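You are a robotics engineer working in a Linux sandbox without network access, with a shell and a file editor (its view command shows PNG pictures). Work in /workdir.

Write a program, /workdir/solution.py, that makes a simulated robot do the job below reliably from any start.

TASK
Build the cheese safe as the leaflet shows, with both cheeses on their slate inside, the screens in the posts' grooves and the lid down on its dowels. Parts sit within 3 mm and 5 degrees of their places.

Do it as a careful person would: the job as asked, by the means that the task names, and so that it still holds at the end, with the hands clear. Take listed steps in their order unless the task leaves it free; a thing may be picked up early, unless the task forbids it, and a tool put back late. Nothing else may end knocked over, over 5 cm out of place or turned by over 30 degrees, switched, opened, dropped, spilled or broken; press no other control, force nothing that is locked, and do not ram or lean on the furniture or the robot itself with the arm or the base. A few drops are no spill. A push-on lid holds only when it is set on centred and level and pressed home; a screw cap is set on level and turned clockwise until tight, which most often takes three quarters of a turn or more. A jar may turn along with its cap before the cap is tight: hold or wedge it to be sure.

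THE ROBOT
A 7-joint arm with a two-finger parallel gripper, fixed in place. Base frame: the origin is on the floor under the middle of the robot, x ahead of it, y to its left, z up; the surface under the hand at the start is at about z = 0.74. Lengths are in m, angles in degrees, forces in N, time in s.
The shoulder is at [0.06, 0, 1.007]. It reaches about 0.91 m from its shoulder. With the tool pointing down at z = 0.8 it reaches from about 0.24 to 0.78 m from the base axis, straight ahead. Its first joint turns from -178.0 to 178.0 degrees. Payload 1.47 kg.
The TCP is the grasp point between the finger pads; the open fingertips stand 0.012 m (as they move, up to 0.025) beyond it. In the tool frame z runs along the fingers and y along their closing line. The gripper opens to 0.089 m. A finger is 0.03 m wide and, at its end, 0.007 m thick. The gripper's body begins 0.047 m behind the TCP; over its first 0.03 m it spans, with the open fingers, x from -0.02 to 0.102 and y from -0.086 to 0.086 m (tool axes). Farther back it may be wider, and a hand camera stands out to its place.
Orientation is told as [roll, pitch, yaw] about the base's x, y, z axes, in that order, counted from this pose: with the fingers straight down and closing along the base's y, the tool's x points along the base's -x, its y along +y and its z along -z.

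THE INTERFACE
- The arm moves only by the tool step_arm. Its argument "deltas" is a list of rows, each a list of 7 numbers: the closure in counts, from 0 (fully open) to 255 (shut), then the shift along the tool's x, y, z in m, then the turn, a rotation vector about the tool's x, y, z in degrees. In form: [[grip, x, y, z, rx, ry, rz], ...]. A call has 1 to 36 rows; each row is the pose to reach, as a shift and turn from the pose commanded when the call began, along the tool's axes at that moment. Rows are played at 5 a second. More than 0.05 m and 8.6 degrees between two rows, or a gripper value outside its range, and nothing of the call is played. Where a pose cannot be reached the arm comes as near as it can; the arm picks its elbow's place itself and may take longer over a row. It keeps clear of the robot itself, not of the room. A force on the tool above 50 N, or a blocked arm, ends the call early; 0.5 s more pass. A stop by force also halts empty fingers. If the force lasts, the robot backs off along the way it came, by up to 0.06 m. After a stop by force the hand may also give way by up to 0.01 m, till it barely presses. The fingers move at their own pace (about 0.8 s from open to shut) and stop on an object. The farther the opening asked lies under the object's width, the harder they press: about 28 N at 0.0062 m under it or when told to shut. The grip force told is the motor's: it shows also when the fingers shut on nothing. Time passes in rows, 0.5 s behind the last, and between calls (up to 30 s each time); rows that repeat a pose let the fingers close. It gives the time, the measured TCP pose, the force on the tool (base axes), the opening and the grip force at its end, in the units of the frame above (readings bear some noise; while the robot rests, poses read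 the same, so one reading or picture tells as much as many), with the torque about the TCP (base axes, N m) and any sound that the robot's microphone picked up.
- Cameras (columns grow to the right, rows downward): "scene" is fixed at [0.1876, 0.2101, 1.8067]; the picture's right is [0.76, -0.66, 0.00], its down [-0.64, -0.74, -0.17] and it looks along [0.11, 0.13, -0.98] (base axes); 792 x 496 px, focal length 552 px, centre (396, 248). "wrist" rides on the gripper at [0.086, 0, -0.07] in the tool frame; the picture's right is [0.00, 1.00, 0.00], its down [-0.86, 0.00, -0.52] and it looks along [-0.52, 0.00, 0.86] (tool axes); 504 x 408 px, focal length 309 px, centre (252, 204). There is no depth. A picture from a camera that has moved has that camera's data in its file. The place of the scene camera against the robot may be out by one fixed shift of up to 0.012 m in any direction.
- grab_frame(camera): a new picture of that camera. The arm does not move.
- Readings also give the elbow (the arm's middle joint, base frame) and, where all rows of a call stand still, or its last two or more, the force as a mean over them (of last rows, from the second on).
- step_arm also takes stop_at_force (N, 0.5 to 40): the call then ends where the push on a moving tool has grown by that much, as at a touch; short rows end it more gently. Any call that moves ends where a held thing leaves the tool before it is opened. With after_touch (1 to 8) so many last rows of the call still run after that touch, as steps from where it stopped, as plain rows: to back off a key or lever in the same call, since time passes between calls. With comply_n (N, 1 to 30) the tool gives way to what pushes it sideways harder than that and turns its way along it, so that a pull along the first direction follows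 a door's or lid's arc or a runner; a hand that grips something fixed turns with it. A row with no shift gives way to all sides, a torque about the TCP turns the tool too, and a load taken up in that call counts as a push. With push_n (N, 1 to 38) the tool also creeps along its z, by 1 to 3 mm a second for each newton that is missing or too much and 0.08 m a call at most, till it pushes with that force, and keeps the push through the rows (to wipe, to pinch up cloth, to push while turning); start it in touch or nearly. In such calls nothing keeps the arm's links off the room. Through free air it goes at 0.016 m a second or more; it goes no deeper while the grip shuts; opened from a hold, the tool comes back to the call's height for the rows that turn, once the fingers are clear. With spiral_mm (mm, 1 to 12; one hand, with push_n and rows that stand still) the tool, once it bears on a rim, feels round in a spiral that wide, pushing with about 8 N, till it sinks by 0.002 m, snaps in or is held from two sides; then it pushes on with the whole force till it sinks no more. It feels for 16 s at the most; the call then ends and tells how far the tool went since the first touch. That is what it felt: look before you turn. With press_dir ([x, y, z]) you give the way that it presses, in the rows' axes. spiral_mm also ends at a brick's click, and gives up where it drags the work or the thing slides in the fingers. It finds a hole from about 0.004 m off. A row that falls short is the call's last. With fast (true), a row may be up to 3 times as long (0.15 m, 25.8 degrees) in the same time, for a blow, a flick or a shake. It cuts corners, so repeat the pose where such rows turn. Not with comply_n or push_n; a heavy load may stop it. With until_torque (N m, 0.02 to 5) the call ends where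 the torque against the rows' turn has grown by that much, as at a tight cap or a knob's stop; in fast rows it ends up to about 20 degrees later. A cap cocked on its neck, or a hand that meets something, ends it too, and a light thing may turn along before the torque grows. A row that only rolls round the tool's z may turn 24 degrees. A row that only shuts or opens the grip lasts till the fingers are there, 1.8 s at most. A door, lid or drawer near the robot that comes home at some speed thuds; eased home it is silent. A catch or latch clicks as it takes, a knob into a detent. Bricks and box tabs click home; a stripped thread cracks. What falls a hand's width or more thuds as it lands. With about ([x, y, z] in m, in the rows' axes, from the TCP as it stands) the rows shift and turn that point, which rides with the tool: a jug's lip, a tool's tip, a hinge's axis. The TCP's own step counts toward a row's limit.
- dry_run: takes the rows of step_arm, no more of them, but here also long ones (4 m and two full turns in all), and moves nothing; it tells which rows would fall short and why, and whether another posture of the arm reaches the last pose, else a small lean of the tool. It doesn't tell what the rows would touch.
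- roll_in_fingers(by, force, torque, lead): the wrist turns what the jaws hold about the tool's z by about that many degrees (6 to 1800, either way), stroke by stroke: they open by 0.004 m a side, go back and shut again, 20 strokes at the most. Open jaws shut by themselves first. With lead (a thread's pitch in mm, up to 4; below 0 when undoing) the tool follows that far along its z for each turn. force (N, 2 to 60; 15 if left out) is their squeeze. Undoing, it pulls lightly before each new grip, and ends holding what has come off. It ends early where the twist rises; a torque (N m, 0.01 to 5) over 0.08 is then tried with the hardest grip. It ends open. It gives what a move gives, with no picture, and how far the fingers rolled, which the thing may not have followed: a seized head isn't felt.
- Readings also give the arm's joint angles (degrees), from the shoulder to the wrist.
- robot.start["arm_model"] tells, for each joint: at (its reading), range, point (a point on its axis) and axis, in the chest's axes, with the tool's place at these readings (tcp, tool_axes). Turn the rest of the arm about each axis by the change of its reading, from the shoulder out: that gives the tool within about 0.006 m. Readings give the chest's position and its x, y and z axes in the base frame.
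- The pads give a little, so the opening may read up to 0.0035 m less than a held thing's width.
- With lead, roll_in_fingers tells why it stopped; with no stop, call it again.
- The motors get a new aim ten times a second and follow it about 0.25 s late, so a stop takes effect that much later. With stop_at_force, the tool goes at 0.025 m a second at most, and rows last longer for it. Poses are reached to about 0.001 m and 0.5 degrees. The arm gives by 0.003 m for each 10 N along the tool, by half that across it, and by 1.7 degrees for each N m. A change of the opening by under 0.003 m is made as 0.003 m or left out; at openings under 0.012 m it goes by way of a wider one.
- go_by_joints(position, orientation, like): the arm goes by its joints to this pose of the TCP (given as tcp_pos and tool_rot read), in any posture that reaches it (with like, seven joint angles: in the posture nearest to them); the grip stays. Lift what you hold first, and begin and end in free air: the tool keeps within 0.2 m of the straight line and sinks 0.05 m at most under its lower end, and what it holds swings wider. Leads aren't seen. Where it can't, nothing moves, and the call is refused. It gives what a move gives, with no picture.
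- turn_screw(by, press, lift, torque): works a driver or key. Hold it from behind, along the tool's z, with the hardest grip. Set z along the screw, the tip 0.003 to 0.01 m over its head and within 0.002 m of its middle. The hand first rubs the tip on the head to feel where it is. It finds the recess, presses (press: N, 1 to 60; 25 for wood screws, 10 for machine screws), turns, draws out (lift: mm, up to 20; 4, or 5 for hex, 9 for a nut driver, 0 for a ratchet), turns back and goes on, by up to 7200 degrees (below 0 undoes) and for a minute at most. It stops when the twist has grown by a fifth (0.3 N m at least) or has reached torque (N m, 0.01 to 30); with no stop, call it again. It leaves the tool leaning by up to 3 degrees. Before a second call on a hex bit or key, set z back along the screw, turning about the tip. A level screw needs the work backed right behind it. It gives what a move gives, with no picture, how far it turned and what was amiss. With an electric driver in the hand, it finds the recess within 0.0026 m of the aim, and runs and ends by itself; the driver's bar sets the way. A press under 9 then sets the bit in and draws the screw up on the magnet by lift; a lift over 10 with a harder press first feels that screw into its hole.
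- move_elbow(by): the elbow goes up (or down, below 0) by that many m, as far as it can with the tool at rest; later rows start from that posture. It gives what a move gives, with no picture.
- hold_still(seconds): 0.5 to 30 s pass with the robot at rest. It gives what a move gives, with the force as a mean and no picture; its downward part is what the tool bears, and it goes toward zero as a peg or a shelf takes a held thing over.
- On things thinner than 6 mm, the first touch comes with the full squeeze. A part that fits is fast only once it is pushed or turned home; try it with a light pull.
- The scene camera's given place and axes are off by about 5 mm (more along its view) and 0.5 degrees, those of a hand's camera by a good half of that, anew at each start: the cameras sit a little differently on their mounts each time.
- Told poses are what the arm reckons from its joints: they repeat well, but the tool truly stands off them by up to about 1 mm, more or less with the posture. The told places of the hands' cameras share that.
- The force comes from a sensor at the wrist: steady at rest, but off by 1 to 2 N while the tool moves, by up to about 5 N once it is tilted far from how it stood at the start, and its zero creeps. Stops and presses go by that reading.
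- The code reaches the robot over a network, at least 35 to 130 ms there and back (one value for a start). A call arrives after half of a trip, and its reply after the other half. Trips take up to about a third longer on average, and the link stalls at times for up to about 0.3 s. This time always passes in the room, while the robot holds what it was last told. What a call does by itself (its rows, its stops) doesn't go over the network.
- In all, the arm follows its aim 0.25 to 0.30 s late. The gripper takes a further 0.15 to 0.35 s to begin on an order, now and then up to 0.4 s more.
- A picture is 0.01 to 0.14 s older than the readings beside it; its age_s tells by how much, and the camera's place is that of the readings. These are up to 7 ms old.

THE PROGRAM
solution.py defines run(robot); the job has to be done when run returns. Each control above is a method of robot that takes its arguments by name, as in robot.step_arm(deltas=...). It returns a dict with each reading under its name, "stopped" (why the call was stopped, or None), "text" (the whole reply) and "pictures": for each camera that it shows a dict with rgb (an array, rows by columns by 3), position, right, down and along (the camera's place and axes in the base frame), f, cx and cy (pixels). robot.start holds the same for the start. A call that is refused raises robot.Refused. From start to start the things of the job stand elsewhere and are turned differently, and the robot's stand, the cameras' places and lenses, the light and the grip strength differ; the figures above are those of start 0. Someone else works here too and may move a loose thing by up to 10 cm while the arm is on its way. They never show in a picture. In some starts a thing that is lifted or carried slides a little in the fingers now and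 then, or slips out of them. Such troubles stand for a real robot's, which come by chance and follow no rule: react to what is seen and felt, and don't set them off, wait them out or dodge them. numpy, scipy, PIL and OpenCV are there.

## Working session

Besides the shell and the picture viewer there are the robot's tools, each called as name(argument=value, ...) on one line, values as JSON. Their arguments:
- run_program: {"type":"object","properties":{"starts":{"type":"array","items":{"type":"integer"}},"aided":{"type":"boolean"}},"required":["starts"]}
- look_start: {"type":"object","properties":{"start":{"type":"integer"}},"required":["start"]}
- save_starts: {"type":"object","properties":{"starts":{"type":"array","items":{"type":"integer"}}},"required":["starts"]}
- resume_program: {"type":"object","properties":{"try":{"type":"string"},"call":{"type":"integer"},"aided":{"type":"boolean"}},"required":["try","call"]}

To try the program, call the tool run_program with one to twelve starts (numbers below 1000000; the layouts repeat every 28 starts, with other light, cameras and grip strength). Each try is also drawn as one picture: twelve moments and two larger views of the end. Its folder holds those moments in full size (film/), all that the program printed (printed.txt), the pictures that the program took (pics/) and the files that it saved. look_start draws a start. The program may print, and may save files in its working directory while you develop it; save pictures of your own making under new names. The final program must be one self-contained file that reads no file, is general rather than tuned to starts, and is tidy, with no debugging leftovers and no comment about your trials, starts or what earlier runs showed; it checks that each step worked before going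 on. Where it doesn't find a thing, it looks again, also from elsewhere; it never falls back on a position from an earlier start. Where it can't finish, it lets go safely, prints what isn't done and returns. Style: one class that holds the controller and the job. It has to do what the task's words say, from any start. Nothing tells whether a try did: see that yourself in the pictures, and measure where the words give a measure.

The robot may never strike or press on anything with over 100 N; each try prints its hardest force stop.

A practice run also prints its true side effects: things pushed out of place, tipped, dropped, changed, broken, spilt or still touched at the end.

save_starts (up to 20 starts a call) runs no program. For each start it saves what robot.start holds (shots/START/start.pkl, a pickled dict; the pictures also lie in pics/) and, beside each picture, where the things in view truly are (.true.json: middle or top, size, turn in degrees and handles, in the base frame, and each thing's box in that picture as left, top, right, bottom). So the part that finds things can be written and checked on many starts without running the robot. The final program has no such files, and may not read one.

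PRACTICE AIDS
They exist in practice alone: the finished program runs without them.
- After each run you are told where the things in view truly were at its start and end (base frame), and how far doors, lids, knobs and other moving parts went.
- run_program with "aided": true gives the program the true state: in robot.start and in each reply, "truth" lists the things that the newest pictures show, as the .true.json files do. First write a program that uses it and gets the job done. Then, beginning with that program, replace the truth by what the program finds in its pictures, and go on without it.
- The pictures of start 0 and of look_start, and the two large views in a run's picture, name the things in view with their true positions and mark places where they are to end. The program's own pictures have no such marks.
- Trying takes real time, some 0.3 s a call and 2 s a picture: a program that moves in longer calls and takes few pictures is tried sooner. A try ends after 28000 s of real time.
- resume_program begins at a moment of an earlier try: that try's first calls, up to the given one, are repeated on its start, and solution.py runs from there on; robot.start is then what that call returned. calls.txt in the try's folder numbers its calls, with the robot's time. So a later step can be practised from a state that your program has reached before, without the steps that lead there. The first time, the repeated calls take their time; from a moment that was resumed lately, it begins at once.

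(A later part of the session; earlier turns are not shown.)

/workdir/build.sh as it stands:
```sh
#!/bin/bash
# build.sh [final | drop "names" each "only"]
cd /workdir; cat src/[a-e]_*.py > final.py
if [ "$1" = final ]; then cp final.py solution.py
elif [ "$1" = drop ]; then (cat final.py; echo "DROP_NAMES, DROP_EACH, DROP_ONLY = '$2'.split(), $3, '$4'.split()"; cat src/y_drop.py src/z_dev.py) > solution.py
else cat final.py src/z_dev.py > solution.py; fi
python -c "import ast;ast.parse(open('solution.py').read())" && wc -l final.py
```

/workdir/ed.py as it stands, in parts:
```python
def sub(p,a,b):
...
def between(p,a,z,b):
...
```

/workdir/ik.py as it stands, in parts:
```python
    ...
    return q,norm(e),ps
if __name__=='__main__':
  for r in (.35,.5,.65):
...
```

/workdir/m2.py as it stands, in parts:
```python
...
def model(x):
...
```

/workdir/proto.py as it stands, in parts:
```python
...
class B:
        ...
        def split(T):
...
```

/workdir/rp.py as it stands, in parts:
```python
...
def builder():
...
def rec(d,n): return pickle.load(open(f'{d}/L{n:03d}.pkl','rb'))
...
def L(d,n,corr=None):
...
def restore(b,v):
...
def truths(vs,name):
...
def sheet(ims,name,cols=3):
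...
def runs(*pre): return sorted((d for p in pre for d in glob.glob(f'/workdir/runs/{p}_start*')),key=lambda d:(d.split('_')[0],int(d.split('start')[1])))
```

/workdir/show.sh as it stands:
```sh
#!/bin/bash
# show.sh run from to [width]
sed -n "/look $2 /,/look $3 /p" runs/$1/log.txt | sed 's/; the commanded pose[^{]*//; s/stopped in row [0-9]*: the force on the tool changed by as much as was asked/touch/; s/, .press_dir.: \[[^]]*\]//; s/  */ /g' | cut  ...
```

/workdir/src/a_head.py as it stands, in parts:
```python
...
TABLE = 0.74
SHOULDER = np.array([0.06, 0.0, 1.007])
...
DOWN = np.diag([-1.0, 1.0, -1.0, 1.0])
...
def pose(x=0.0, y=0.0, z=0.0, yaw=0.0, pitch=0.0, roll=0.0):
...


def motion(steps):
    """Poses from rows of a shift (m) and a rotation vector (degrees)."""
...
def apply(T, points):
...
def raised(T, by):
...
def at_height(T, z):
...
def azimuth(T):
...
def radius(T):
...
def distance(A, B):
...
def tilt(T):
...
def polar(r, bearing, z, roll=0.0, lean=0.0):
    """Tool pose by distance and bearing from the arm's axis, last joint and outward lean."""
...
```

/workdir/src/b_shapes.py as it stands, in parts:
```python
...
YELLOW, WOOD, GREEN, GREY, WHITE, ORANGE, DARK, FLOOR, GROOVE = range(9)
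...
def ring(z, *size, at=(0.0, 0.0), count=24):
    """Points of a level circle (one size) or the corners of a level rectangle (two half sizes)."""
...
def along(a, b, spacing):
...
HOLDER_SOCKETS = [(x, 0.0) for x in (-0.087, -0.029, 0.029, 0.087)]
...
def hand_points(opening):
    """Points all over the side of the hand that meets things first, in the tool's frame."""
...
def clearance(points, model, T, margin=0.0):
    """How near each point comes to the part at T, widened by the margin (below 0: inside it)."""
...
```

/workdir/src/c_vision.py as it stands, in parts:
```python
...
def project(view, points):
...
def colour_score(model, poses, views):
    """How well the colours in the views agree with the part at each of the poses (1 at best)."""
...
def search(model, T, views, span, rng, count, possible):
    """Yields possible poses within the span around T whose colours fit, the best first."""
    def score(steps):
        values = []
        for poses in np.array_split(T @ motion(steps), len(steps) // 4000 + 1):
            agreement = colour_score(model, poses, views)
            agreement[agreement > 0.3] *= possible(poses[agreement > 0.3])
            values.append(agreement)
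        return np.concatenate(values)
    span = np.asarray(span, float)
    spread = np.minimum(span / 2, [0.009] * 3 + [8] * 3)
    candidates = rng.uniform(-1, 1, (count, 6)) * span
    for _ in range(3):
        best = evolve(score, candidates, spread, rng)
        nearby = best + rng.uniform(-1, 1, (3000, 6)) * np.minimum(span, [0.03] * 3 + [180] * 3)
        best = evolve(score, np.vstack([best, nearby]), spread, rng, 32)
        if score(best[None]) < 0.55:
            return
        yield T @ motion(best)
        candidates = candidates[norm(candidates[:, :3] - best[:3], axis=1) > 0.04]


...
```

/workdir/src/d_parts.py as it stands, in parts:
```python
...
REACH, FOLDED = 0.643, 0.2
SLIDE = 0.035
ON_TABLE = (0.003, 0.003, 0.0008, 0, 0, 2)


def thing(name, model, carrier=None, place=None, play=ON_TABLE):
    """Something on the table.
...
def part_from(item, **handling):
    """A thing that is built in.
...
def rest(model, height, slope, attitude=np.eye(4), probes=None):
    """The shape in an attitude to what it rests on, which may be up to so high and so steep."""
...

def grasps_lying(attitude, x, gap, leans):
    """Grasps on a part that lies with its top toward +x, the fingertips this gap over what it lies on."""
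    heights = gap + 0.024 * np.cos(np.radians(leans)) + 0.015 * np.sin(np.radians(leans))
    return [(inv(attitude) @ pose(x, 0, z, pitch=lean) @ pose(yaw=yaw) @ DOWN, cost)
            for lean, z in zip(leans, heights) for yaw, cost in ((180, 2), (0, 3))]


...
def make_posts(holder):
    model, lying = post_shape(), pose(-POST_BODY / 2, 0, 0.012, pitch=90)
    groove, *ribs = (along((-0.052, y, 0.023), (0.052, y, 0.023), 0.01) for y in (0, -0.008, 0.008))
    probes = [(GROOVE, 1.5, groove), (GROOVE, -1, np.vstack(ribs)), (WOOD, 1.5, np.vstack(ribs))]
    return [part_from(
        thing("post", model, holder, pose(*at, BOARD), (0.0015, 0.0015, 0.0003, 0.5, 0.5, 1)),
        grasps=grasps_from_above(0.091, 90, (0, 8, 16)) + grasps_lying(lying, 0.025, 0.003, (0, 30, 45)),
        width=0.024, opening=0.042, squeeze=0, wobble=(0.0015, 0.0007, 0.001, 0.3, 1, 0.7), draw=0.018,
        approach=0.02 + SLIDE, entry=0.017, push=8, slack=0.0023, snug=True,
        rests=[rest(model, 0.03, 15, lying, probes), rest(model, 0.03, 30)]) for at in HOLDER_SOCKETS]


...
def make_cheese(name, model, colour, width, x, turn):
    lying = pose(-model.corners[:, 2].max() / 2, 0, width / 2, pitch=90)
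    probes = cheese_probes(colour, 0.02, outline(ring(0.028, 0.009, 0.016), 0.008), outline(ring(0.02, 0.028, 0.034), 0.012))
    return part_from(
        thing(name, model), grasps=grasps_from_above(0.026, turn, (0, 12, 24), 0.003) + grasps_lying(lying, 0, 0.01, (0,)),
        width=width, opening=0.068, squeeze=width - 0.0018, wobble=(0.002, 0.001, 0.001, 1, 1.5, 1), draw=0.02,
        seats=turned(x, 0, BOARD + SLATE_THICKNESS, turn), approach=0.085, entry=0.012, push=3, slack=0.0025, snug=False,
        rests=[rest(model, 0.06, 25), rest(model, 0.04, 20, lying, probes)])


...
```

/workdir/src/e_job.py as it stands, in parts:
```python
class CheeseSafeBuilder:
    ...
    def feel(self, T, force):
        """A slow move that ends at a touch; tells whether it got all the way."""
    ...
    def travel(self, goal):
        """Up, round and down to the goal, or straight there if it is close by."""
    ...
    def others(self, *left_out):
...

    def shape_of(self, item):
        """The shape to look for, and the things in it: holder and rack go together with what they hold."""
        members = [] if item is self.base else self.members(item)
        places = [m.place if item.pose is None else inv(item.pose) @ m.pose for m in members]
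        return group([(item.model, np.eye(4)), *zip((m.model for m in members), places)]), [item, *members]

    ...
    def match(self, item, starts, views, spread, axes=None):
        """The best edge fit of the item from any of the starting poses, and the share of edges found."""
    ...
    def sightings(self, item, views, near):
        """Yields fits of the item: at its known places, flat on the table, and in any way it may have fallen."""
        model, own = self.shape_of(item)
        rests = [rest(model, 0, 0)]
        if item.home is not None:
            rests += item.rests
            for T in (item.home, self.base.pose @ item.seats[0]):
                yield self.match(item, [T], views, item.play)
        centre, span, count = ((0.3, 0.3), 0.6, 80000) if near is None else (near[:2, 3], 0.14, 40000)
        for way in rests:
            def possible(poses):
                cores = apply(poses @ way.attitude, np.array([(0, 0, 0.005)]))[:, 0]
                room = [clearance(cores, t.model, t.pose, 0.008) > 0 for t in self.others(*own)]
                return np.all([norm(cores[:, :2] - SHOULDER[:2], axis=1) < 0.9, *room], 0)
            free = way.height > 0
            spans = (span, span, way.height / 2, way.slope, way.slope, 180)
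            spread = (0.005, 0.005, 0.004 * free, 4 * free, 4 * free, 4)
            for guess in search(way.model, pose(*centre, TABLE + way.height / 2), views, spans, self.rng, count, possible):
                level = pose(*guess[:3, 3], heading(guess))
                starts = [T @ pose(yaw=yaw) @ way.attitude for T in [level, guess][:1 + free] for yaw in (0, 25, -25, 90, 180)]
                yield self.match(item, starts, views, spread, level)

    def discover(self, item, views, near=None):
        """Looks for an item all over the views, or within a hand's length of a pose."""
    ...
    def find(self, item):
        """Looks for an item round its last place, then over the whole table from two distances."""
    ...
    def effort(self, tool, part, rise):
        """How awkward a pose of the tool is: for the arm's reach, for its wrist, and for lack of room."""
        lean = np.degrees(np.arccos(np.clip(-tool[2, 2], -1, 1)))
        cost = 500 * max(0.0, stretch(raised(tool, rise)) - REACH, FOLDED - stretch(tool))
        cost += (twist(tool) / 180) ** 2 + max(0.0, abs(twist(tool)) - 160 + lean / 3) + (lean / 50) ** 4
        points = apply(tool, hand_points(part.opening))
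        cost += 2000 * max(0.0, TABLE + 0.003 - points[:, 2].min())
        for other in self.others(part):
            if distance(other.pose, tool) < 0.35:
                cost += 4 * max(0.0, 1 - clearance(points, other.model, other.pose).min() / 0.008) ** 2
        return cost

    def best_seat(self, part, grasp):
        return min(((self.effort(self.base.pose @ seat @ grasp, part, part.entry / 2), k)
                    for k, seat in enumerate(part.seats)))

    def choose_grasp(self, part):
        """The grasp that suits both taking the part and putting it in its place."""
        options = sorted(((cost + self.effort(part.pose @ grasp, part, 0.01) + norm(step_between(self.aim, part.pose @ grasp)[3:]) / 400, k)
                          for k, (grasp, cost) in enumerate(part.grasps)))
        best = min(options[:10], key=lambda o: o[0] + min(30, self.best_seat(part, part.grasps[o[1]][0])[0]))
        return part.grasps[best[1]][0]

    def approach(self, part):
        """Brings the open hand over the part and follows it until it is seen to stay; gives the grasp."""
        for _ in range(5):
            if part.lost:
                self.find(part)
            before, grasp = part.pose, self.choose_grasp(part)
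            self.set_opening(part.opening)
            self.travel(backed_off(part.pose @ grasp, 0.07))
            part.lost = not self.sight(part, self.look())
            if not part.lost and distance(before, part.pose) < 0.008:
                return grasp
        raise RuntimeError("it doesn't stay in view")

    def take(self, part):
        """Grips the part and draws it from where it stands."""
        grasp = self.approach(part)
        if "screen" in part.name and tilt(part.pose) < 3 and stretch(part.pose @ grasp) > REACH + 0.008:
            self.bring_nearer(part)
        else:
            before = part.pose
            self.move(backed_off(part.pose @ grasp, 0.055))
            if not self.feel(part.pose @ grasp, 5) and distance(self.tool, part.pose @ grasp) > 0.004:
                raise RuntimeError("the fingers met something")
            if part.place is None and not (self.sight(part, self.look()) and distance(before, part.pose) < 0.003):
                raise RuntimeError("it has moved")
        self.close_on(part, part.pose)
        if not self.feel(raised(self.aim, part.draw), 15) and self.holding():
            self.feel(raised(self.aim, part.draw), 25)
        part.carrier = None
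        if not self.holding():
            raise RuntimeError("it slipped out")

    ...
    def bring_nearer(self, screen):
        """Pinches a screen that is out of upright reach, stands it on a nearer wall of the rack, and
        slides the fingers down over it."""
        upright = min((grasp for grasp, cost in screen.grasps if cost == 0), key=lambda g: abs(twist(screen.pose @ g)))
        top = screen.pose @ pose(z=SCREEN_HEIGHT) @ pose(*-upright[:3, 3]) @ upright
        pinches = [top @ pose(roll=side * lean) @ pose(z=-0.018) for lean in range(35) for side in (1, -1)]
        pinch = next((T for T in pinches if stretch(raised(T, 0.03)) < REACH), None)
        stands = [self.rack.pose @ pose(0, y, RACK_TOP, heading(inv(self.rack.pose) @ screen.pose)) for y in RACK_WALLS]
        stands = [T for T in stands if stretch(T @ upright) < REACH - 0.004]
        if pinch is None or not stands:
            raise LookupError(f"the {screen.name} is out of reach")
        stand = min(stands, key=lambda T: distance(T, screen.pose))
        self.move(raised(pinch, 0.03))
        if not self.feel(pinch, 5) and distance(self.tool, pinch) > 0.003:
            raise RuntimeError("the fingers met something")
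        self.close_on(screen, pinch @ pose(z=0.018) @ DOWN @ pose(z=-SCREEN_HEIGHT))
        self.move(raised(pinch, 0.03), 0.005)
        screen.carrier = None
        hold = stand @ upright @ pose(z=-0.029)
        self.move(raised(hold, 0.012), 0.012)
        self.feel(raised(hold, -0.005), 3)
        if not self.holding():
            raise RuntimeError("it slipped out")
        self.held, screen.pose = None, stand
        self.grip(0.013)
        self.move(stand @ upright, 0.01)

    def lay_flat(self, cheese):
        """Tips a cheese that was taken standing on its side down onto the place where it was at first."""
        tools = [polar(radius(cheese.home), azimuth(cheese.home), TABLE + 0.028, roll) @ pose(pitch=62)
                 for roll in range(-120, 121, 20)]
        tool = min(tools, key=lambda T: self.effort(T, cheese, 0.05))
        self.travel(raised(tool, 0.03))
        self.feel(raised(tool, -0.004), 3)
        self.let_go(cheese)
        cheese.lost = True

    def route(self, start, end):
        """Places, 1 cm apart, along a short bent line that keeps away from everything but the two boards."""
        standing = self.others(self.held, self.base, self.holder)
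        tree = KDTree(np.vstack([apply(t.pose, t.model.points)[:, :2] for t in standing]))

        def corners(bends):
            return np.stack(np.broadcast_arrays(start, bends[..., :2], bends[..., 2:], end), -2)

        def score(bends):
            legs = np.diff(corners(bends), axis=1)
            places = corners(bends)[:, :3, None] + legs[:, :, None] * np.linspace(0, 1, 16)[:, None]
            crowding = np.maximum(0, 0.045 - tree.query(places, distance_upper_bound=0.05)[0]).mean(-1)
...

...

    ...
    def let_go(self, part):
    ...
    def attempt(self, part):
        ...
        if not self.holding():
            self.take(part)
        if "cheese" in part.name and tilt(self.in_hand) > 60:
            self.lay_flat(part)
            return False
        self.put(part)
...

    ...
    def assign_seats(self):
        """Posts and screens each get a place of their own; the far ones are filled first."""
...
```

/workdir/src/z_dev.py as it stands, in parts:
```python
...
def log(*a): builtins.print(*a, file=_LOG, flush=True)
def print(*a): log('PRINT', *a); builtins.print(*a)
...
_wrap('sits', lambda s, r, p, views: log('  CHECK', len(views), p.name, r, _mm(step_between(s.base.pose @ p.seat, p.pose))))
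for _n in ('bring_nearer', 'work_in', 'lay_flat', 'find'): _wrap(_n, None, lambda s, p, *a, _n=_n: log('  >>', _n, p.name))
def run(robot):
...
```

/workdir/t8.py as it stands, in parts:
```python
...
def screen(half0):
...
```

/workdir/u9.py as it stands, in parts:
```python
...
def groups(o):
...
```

```bash
cd /workdir && cat > w1.py <<'EOF'
"""offline: replay every find() of the given runs"""
from rp import *
import re
def cases(d):
    Ls=open(d+'/log.txt').read().split('\n');out=[];last=None
    for i,l in enumerate(Ls):
        if l.startswith('  >> find'):
            name=l.split('find ')[1].strip()
            ns=[int(x.split()[1]) for x in Ls[i:i+12] if x.startswith('  look')][:3]
            if len(ns)==3: out.append((name,ns))
    return out
def setup(d,name,ns):
    vs=[L(d,n) for n in ns];b=builder()
    first=next(n for n in range(1,30) if all(T is not None for _,T in rec(d,n)['things']))
    restore(b,L(d,first));order=list(b.posts);b.assign_seats();restore(b,vs[0])
    centre=(vs[1].tool@pose(-0.07))
    it=min((t for t in b.things if t.name==name),key=lambda t:norm((t.pose-centre)[:2,3]))
    for p in b.parts:
        if distance(p.pose,p.home)>0.012: p.carrier=None
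    return b,it,vs
def err(b,it,T,vs):
    mid=lambda i,T:apply(T,((i.model.corners.min(0)+i.model.corners.max(0))/2)[None])[0]
    ts=[t for t in truths(vs,it.name) if all(norm(mid(o,o.pose)-t['centre'])>.006 for o in b.others(it) if o.name==it.name)]
    if not ts: return None,None
    t=min(ts,key=lambda t:norm(mid(it,T)-t['centre']))
    return ((mid(it,T)-t['centre'])*1000).round(1),t
if __name__=='__main__':
  verbose='-v' in sys.argv
  for d in runs(*[a for a in sys.argv[1:] if a[0]!='-']):
    seen=[]
    for name,ns in cases(d):
        b,it,vs=setup(d,name,ns)
        e,t=err(b,it,it.pose,vs)
        if t and any(norm(np.subtract(t['centre'],c))<.004 for c in seen): continue
        if t: seen.append(t['centre'])
        print(d[-11:],name,ns,t and (t['centre'],t['tilt'],t['yaw']),'from',e)
        t0=time.time()
        if verbose:
            for T,q in b.sightings(it,vs,it.pose):
                print(f'     q={q:.2f} col={colour_score(it.model,T[None],vs)[0]:.2f} tilt {tilt(T):.0f} low {apply(T,it.model.corners)[:,2].min():.3f}',err(b,it,T,vs)[0])
        else:
            ok=b.discover(it,vs,it.pose);print('    ->',ok,err(b,it,it.pose,vs)[0],f'tilt {tilt(it.pose):.0f} {time.time()-t0:.0f}s')
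EOF
python w1.py 019 -v 2>&1 | tail -90; nproc
```

```text
019_start11 post [14, 15, 16] ([0.432, 0.375, 0.772], 90, -96.0) from [-72.8   6.7  63.5]
     q=0.28 col=0.62 tilt 0 low 0.748 [-261.1   18.4   45.8]
     q=0.20 col=0.63 tilt 0 low 0.748 [20.7  0.6 45.7]
     q=0.31 col=0.78 tilt 0 low 0.728 [ 51.3 -95.4  25.7]
     q=0.51 col=0.91 tilt 0 low 0.728 [-260.1   67.9   25.7]
     q=0.45 col=0.93 tilt 0 low 0.728 [-255.1   57.2   25.7]
     q=0.90 col=0.92 tilt 90 low 0.760 [0.7 0.4 0.2]
     q=0.90 col=0.92 tilt 90 low 0.760 [0.7 0.4 0.2]
     q=0.90 col=0.92 tilt 90 low 0.760 [0.7 0.4 0.2]
     q=0.54 col=1.02 tilt 35 low 0.646 [-101.4   21.3  -66.8]
     q=0.15 col=0.88 tilt 4 low 0.682 [-154.1  -18.7  -19.5]
     q=0.26 col=0.68 tilt 9 low 0.748 [-169.9  -51.4   45.7]
019_start11 post [26, 27, 28] ([0.328, 0.441, 0.83], 0, -123.0) from [14.8  4.2  5.7]
     q=0.30 col=0.45 tilt 0 low 0.748 [  5.8 -36.6  -0.2]
     q=0.42 col=0.76 tilt 1 low 0.748 [ 11.6   3.1 -12.4]
     q=0.26 col=0.96 tilt 0 low 0.728 [ 71.6 -49.  -20.2]
     q=0.24 col=0.96 tilt 0 low 0.728 [ 74.1 -49.8 -20.2]
     q=0.22 col=0.96 tilt 0 low 0.728 [ 74.6 -50.3 -20.2]
     q=0.36 col=0.93 tilt 56 low 0.759 [104.8 -51.9 -28.6]
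     q=0.38 col=0.91 tilt 61 low 0.728 [142.2 -75.3 -63.2]
     q=0.52 col=0.90 tilt 16 low 0.699 [ -2.7   1.9 -63.4]
     q=0.15 col=0.84 tilt 6 low 0.744 [ -26.5 -135.3  -15.6]
     q=0.37 col=1.01 tilt 58 low 0.687 [ -21.9  -72.3 -102.3]
     q=0.18 col=0.92 tilt 10 low 0.682 [-47.5 -83.6 -78.2]
019_start11 post [44, 45, 46] ([0.13, 0.475, 0.818], 0, -51.0) from [100.9 114.9 -71.6]
     q=0.16 col=0.23 tilt 0 low 0.748 [  4.3 -38.1  -0.2]
     q=0.48 col=0.94 tilt 0 low 0.748 [ 11.6   2.5 -12.3]
     q=0.35 col=0.91 tilt 0 low 0.728 [ 35.7 -12.6 -20.2]
     q=0.33 col=0.92 tilt 0 low 0.728 [ 35.2 -12.4 -20.2]
     q=0.34 col=0.93 tilt 0 low 0.728 [ 35.7 -12.5 -20.2]
     q=0.82 col=0.72 tilt 90 low 0.733 [ 71.4 -50.7 -84.3]
     q=0.40 col=0.75 tilt 89 low 0.728 [ 75.5 -56.2 -89.4]
     q=0.44 col=0.76 tilt 89 low 0.727 [ 70.7 -53.7 -89.3]
     q=0.39 col=0.96 tilt 9 low 0.754 [-12.9 -11.1  -6. ]
     q=0.29 col=0.90 tilt 1 low 0.766 [ -3.5 -30.3   6. ]
     q=0.41 col=0.95 tilt 7 low 0.746 [ -5.9 -14.5 -13.7]
019_start11 post [66, 67, 68] ([0.25, 0.488, 0.76], 90, -16.0) from [-41.2 -95.   75.6]
     q=0.24 col=0.55 tilt 0 low 0.748 [-152.3   -4.6   57.8]
     q=0.10 col=0.13 tilt 0 low 0.748 [ 108.8 -259.    57.8]
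     q=0.16 col=0.74 tilt 0 low 0.728 [   2.5 -128.3   37.7]
     q=0.41 col=0.66 tilt 0 low 0.728 [-40.3 -20.6  37.7]
     q=0.36 col=0.50 tilt 0 low 0.728 [23.3 17.7 37.7]
     q=0.94 col=0.80 tilt 90 low 0.748 [-0.5  1.4  0. ]
     q=0.94 col=0.80 tilt 90 low 0.748 [-0.5  1.4  0. ]
     q=0.95 col=0.79 tilt 90 low 0.747 [-0.5  1.4  0. ]
     q=0.18 col=1.03 tilt 53 low 0.771 [  62.5 -194.7   57.6]
     q=0.15 col=0.30 tilt 3 low 0.773 [  97.9 -224.1   82.9]
     q=0.19 col=1.00 tilt 53 low 0.773 [  59.  -197.9   59.1]
019_start11 post [106, 107, 108] ([0.254, 0.493, 0.76], 90, -19.0) from [-2.9 -1.8  0.2]
     q=0.24 col=0.56 tilt 2 low 0.748 [-152.9   -9.1   57.8]
     q=0.00 col=0.45 tilt 0 low 0.748 [ 106.1 -260.6   57.7]
     q=0.32 col=0.53 tilt 0 low 0.728 [-63.7 -18.7  37.7]
     q=0.15 col=0.62 tilt 0 low 0.728 [  -4.5 -116.1   37.7]
     q=0.34 col=0.67 tilt 0 low 0.728 [ 58.6 -40.8  37.7]
     q=0.93 col=0.74 tilt 90 low 0.748 [-0.4  0.4  0. ]
     q=0.54 col=0.90 tilt 59 low 0.690 [113.9 -56.4 -29.2]
     q=0.92 col=0.75 tilt 90 low 0.748 [-0.3  0.4  0.1]
     q=0.30 col=0.95 tilt 2 low 0.769 [101.8 -83.1  79.1]
     q=0.18 col=0.76 tilt 1 low 0.753 [  22.4 -105.5   63.3]
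     q=0.24 col=0.49 tilt 4 low 0.744 [ -16.7 -178.4   54.3]
019_start14 post [14, 15, 16] ([0.383, 0.589, 0.83], 0, -61.0) from [17.6  5.9  5.5]
     q=0.00 col=0.45 tilt 0 low 0.748 [-335.7 -107.6  -12.2]
     q=0.33 col=0.81 tilt 0 low 0.748 [ 13.9   5.  -12.2]
     q=0.40 col=0.69 tilt 0 low 0.728 [-13.6  14.1 -32.2]
     q=0.18 col=0.67 tilt 0 low 0.728 [ 180.5 -151.3  -32.2]
     q=0.28 col=0.81 tilt 66 low 0.779 [  7.3  -9.8 -14.7]
     q=0.40 col=0.81 tilt 39 low 0.726 [  4.9 -12.7 -45.3]
     q=0.20 col=0.97 tilt 42 low 0.715 [ 71.3 -84.6 -62. ]
     q=0.50 col=1.02 tilt 88 low 0.731 [-100.4 -149.3  -81.1]
     q=0.27 col=1.00 tilt 41 low 0.683 [-87.7 -84.5 -90.1]
     q=0.32 col=0.98 tilt 76 low 0.729 [-90.1 -52.6 -76. ]
019_start16 post [19, 20, 21] ([0.391, 0.394, 0.752], 90, -90.0) from [-56.6 -21.2  83.7]
     q=0.25 col=0.60 tilt 0 low 0.748 [-151.9   59.3   65.8]
     q=0.15 col=0.26 tilt 0 low 0.748 [ 127.4 -171.4   65.9]
     q=0.41 col=0.70 tilt 0 low 0.728 [24.4 -1.3 45.7]
     q=0.42 col=0.71 tilt 0 low 0.728 [24.2 -0.9 45.7]
     q=0.40 col=0.76 tilt 0 low 0.728 [21.8 -1.4 45.7]
     q=0.92 col=0.98 tilt 90 low 0.740 [-0.1 -0.1  0.2]
     q=0.92 col=0.98 tilt 90 low 0.740 [-0.1 -0.1  0.2]
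     q=0.92 col=0.98 tilt 90 low 0.740 [-0.1 -0.2  0.2]
     q=0.42 col=0.71 tilt 0 low 0.739 [104.  -57.8  56.3]
     q=0.25 col=0.75 tilt 4 low 0.741 [ 74.3 -79.6  59.1]
     q=0.50 col=0.86 tilt 7 low 0.713 [ 76.4 -49.3  31.3]
2
```

```bash
cd /workdir && python - <<'EOF'
import glob,re,collections
import numpy as np
E=collections.defaultdict(list)
for d in glob.glob('runs/01[78]_*'):
    p=''
    for l in open(d+'/log.txt'):
        if l.startswith('=='): p=l[3:].split(' t ')[0]
        m=re.match(r'  grasp tilt (\S+) effort (\S+) seat (\S+)',l)
        if m: E[p].append(list(map(float,m.groups())))
for p,v in E.items():
    v=np.array(v);print(p,len(v),'tilt',np.percentile(v[:,0],[50,90,100]),'pick',np.percentile(v[:,1],[50,90,100]).round(1),'seat',np.percentile(v[:,2],[50,90,100]).round(1))
EOF
grep -h -B3 -A1 "slipped out" runs/01[5-8]_*/log.txt | grep -E "stop|PRINT" | cut -c1-160 | head -50
```

```text
post 53 tilt [0. 0. 0.] pick [0.1 0.2 0.3] seat [0.  0.  0.1]
slate 13 tilt [0. 0. 0.] pick [0.  0.1 0.2] seat [0.1 0.2 0.2]
round cheese 16 tilt [0. 0. 0.] pick [0.  1.2 1.2] seat [1.2 1.4 1.6]
square cheese 29 tilt [ 0.   2.4 24. ] pick [0.1 1.1 5.6] seat [1.1 1.7 6. ]
short screen 21 tilt [0. 0. 0.] pick [0.1 0.3 0.5] seat [0.1 0.2 0.2]
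long screen 20 tilt [ 0. 12. 12.] pick [ 0.1  2.9 17.7] seat [0.  0.1 0.2]
lid 11 tilt [ 0.  8. 24.] pick [0.  0.1 0.1] seat [0.  0.1 0.1]
PRINT square cheese: it slipped out; trying again
```

```bash
cd /workdir && ./show.sh 018_start11 40 58 | grep -v "match" | head -50; python - <<'EOF'
from rp import *
ims=[]
d='runs/018_start11'
for n in range(36,74):
    v=L(d,n)
    for t in v.truth:
        if t['name'] in('round cheese','square cheese'):
            c=np.array(t['centre']);dist=norm(c-v.camera[:3,3]);p=project(v,c[None])[0].astype(int);r=int(.04*v.focal/dist)
            if dist<.27 and r<p[0]<504-r and r<p[1]<408-r:
                im=cv2.resize(v.rgb[p[1]-r:p[1]+r,p[0]-r:p[0]+r,::-1],(240,240),interpolation=cv2.INTER_CUBIC);cv2.putText(im,f"{n} {t['tilt']}",(3,15),0,.5,(0,0,255));ims.append(im)
print(len(ims));sheet(ims[:20],'v/m.png',5)
EOF
```

```text
 look 40 call 119 t=219.5 z=0.839 r=0.448 tw=82 tilt=0 J3=22 open=0.0175 gf=27.5
 HELD slate True [ -0.2 0.5 -66.6] tilt 0.3 foot z 0.032 T [0.03, -0.05, 0.02]
 stop touch{'stop_at_force': 4} short [-0.5 -0.1 9.2 0.2 0.2 -0. ] F [-0.6, -0.3, -2.3] open 0.0175 t 222.2 call 121
 let go; in base [ 0.3 0.3 20.2]
 grip 0.0450 -> 0.0448 0.1 F [-0.5, -0.3, -0.4]
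 look 41 call 124 t=225.3 z=0.897 r=0.447 tw=82 tilt=0 J3=22 open=0.0448 gf=0.2
 CHECK slate True [ 0.2 -0.6 -0. 0. 0. 0. ]
== round cheese t 225.3 call 124
 grasp tilt 0 effort 0.01 seat 1.24 stretch 0.435
 look 42 call 127 t=230.7 z=0.835 r=0.511 tw=16 tilt=0 J3=2 open=0.0675 gf=0.0
 look 43 call 130 t=234.6 z=0.766 r=0.510 tw=16 tilt=0 J3=2 open=0.0675 gf=0.0
 grip 0.0422 -> 0.0437 4.1 F [-0.5, -0.2, -0.1]
 look 44 call 135 t=242.6 z=0.877 r=0.484 tw=-7 tilt=0 J3=24 open=0.0437 gf=4.0
 HELD round cheese True [ 0.4 0.4 -26.5] tilt 0.3 foot z 0.1107 T [0.03, -0.08, 0.01]
 look 45 call 138 t=246.8 z=0.804 r=0.485 tw=-7 tilt=0 J3=22 open=0.0437 gf=4.3
 HELD round cheese True [ 0.3 0.2 -26.4] tilt 0.2 foot z 0.0381 T [0.0, -0.07, 0.01]
 stop touch{'stop_at_force': 3} short [-0.5 0.1 6.3 0. 0.2 0.1] F [-0.4, -0.1, -0.3] open 0.043 t 249.5 call 140
 let go; in base [-38.4 -0.1 24.8]
 grip 0.0680 -> 0.0679 0.0 F [-0.6, -0.1, -0.2]
 look 46 call 143 t=252.6 z=0.862 r=0.485 tw=-7 tilt=0 J3=24 open=0.0679 gf=0.0
 CHECK round cheese True [ 0.2 -0.5 -0. 0. 0. 0.1]
== square cheese t 252.6 call 143
 grasp tilt 0 effort 0.12 seat 1.41 stretch 0.608
 look 47 call 147 t=259.6 z=0.836 r=0.682 tw=-63 tilt=0 J3=11 open=0.0679 gf=0.1
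 look 48 call 150 t=263.5 z=0.765 r=0.683 tw=-66 tilt=0 J3=11 open=0.0679 gf=0.2
 grip 0.0402 -> 0.042 4.4 F [-0.8, 0.0, 0.3]
 stop stopped in row 17: the held thing left the tool{} short [ -29.7 -151.4 74.1 0. -0.1 8.6] F [-0.7, -0.1, 0.0] open 0.0399 t 270.1 call 153
PRINT square cheese: the arm was stopped (stopped in row 17: the held thing left the tool
 let go; in base [-13. 145.4 185.4]
 grip 0.0680 -> 0.0679 0.0 F [-0.5, -0.2, 0.0]
 >> recover square cheese
 >> find square cheese
 look 49 call 158 t=276.4 z=1.110 r=0.461 tw=-0 tilt=28 J3=19 open=0.0679 gf=0.0
 discover square cheese False ([0.481, 0.272, 0.925], -114)
 look 50 call 160 t=280.7 z=1.110 r=0.439 tw=0 tilt=28 J3=-4 open=0.0679 gf=0.1
 look 51 call 162 t=283.2 z=1.110 r=0.440 tw=0 tilt=28 J3=8 open=0.0679 gf=0.0
 look 52 call 164 t=285.7 z=1.110 r=0.440 tw=0 tilt=28 J3=18 open=0.0679 gf=0.0
 look 53 call 166 t=288.2 z=1.110 r=0.440 tw=0 tilt=28 J3=27 open=0.0679 gf=0.1
 look 54 call 169 t=291.9 z=1.110 r=0.439 tw=-0 tilt=28 J3=30 open=0.0679 gf=0.0
 discover square cheese False ([0.481, 0.272, 0.925], -114)
 look 55 call 172 t=301.1 z=1.111 r=0.600 tw=0 tilt=28 J3=40 open=0.0679 gf=0.1
 look 56 call 175 t=304.7 z=1.109 r=0.600 tw=-0 tilt=28 J3=29 open=0.0679 gf=0.0
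 look 57 call 178 t=308.3 z=1.110 r=0.600 tw=0 tilt=28 J3=17 open=0.0679 gf=0.1
 look 58 call 180 t=311.0 z=1.109 r=0.600 tw=-0 tilt=28 J3=6 open=0.0679 gf=0.1
9
```

View /workdir/v/m.png

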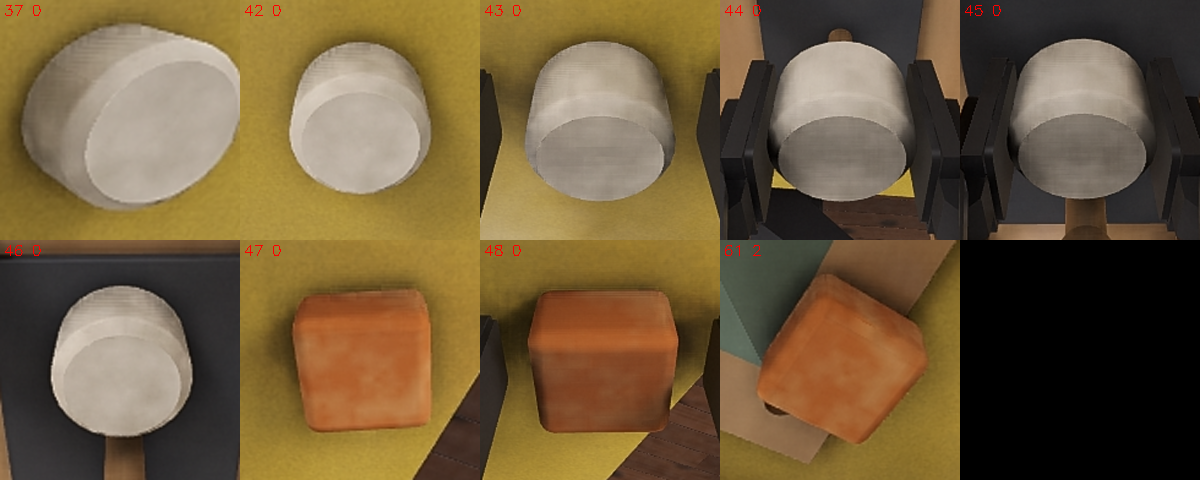

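```bash
cd /workdir && python - <<'EOF'
from ed import *
sub('c_vision.py','''        return np.concatenate(values)
''','''        return np.concatenate(values) * (abs(steps[:, :5]) <= span[:5]).all(1)
''')
sub('c_vision.py','''        for poses in np.array_split(T @ motion(steps), len(steps) // 4000 + 1):''','''        for poses in np.array_split(placed(steps), len(steps) // 4000 + 1):''')
sub('c_vision.py','''    def score(steps):
        values = []
''','''    def placed(steps):
        return T @ motion(steps * (1, 1, 1, 1, 1, 0)) @ motion(steps * (0, 0, 0, 0, 0, 1))

    def score(steps):
        values = []
''')
sub('c_vision.py','yield T @ motion(best)','yield placed(best)')
sub('d_parts.py','''def grasps_lying(attitude, x, gap, leans):''','''def grasps_lying(attitude, places, gap, leans):''')
sub('d_parts.py','''    return [(inv(attitude) @ pose(x, 0, z, pitch=lean) @ pose(yaw=yaw) @ DOWN, cost)
            for lean, z in zip(leans, heights) for yaw, cost in ((180, 2), (0, 3))]''','''    return [(inv(attitude) @ pose(x, 0, z, pitch=lean) @ pose(yaw=yaw) @ DOWN, cost + k / 2)
            for k, x in enumerate(places) for lean, z in zip(leans, heights) for yaw, cost in ((180, 2), (0, 3))]''')
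sub('d_parts.py','grasps_lying(lying, 0.025, 0.003, (0, 30, 45))','grasps_lying(lying, (0.025, 0.04, 0, -0.025), 0.003, (0, 30, 45))')
sub('d_parts.py','grasps_lying(lying, 0, 0.01, (0,))','grasps_lying(lying, (0,), 0.01, (0,))')
sub('d_parts.py','''    return [part_from(
        thing("post"''','''    grooves = np.vstack([along((x, y, 0.02), (x, y, 0.11), 0.015) for x, y, _ in ring(0, 0.009, count=4)])
    rests = [rest(model, 0.03, 15, lying, probes), rest(model, 0.034, 20, probes=model.probes + [(GROOVE, 0.5, grooves)])]
    return [part_from(
        thing("post"''')
sub('d_parts.py','''snug=True,
        rests=[rest(model, 0.03, 15, lying, probes), rest(model, 0.03, 30)]) for at in HOLDER_SOCKETS]''','''snug=True, rests=rests) for at in HOLDER_SOCKETS]''')
sub('e_job.py','''                yield self.match(item, starts, views, spread, level)
''','''                T, share = self.match(item, starts, views, spread, level)
                if not free or self.may_lie(item, T):
                    yield T, share - 0.08 * free

    def may_lie(self, part, T):
        """Whether the part at T would rest on something without sinking into it."""
        points = apply(T, part.model.points)
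        return -0.004 < min(points[:, 2].min() - TABLE, *self.room(points, part)) < 0.006
''')
sub('e_job.py','''    def shape_of(self, item):''','''    def room(self, points, part):
        """How near the points come to each thing but this part."""
        return np.array([clearance(points, t.model, t.pose).min() if norm(t.pose[:3, 3] - points[0]) < 0.35 else 1
                         for t in self.others(part)])

    def shape_of(self, item):''')
between('e_job.py','''        points = apply(tool, hand_points(part.opening))
        cost += 2000''','''    def best_seat''','''        points = apply(tool, hand_points(part.opening))
        room = self.room(points, part)
        cost += 4 * (np.maximum(0, 1 - room / 0.008) ** 2).sum() + BLOCKED * (room.min() < 0)
        return cost + 2000 * max(0.0, TABLE + 0.003 - points[:, 2].min())

''')
between('e_job.py','''        best = min(options[:10]''','''    def approach''','''        _, k = min(options[:10], key=lambda o: o[0] + min(BLOCKED, self.best_seat(part, part.grasps[o[1]][0])[0]))
        grasp = part.grasps[k][0]
        if self.room(apply(part.pose @ grasp, hand_points(part.opening)), part).min() < -0.002:
            raise LookupError(f"the hand has no room to take the {part.name}")
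        return grasp

''')
sub('e_job.py','''distance(self.tool, part.pose @ grasp) > 0.004:
                raise''','''distance(self.tool, part.pose @ grasp) > 0.004:
                part.grasps = [(g, cost + 4 * (g is grasp)) for g, cost in part.grasps]
                raise''')
sub('e_job.py','(grasp for grasp, cost in screen.grasps if cost == 0)','(grasp for grasp, _ in screen.grasps if tilt(grasp) < 1)')
sub('d_parts.py','SLIDE = 0.035\n','SLIDE = 0.035\nBLOCKED = 30\n')
between('e_job.py','    def lay_flat(self, cheese):','    def route','''    def open_spot(self):
        """The place within easy reach, between the things on the table, that has most room round it."""
        standing = self.others(self.held)
        spots = np.array([(*(a.pose + b.pose)[:2, 3] / 2, TABLE) for a in standing for b in standing])
        room = np.min([clearance(spots, t.model, at_height(t.pose, TABLE)) for t in standing], 0)
        return pose(*spots[np.argmax(room - np.maximum(0, abs(norm(spots[:, :2] - SHOULDER[:2], axis=1) - 0.5) - 0.07))])

    def set_aside(self, part):
        """Lays down a part that can't be built in as it is held; a cheese on its side is tipped onto its face."""
        spot = self.open_spot()
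        if "cheese" in part.name and tilt(self.in_hand) > 60:
            tools = [polar(radius(spot), azimuth(spot), TABLE + 0.028, roll) @ pose(pitch=62) for roll in range(-120, 121, 20)]
        else:
            hold = min((way.attitude @ inv(self.in_hand) for way in part.rests), key=tilt)
            tools = [spot @ pose(yaw=azimuth(spot) + yaw) @ hold for yaw in range(120, 241, 20)]
        tool = min(tools, key=lambda T: self.effort(T, part, 0.05))
        self.travel(raised(tool, SLIDE))
        self.feel(raised(tool, -0.004), 3)
        self.let_go(part)
        part.lost = True

''')
sub('e_job.py','''        if "cheese" in part.name and tilt(self.in_hand) > 60:
            self.lay_flat(part)''','''        if self.best_seat(part, inv(self.in_hand))[0] > BLOCKED:
            self.set_aside(part)''')
sub('z_dev.py',"'lay_flat'","'set_aside'")
EOF
python w1.py 019 2>&1 | tail -40; python - <<'EOF'
from rp import *
for n in (49,55,60,64,70,73):
    print(n,[(t['centre'],t['tilt']) for t in rec('runs/018_start11',n)['truth'] if t['name']=='square cheese'])
EOF
```

```text
019_start11 post [14, 15, 16] ([0.432, 0.375, 0.772], 90, -96.0) from [-72.8   6.7  63.5]
    -> True [0.7 0.1 0.3] tilt 90 4s
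019_start11 post [26, 27, 28] ([0.328, 0.441, 0.83], 0, -123.0) from [14.8  4.2  5.7]
    -> True [ 0.   0.  -0.2] tilt 0 10s
019_start11 post [44, 45, 46] ([0.13, 0.475, 0.818], 0, -51.0) from [100.9 114.9 -71.6]
    -> True [ 0.4 -0.2 -0.3] tilt 0 7s
019_start11 post [66, 67, 68] ([0.25, 0.488, 0.76], 90, -16.0) from [-41.2 -95.   75.6]
    -> True [-0.5  1.4  0. ] tilt 90 4s
019_start11 post [106, 107, 108] ([0.254, 0.493, 0.76], 90, -19.0) from [-2.9 -1.8  0.2]
    -> True [-0.3  0.4  0.1] tilt 90 4s
019_start14 post [14, 15, 16] ([0.383, 0.589, 0.83], 0, -61.0) from [17.6  5.9  5.5]
    -> True [-0.7  0.1 -0.1] tilt 0 8s
019_start16 post [19, 20, 21] ([0.391, 0.394, 0.752], 90, -90.0) from [-56.6 -21.2  83.7]
    -> True [-0.1 -0.2  0.2] tilt 90 4s
49 [([0.536, 0.245, 0.762], 2)]
55 [([0.536, 0.245, 0.762], 2)]
60 [([0.536, 0.245, 0.762], 2)]
64 [([0.536, 0.245, 0.762], 2)]
70 [([0.536, 0.245, 0.762], 2)]
73 [([0.536, 0.245, 0.762], 2)]
```

```bash
cd /workdir && ./build.sh drop "slate cheese" 1 ""
```

```text
1299 final.py
```

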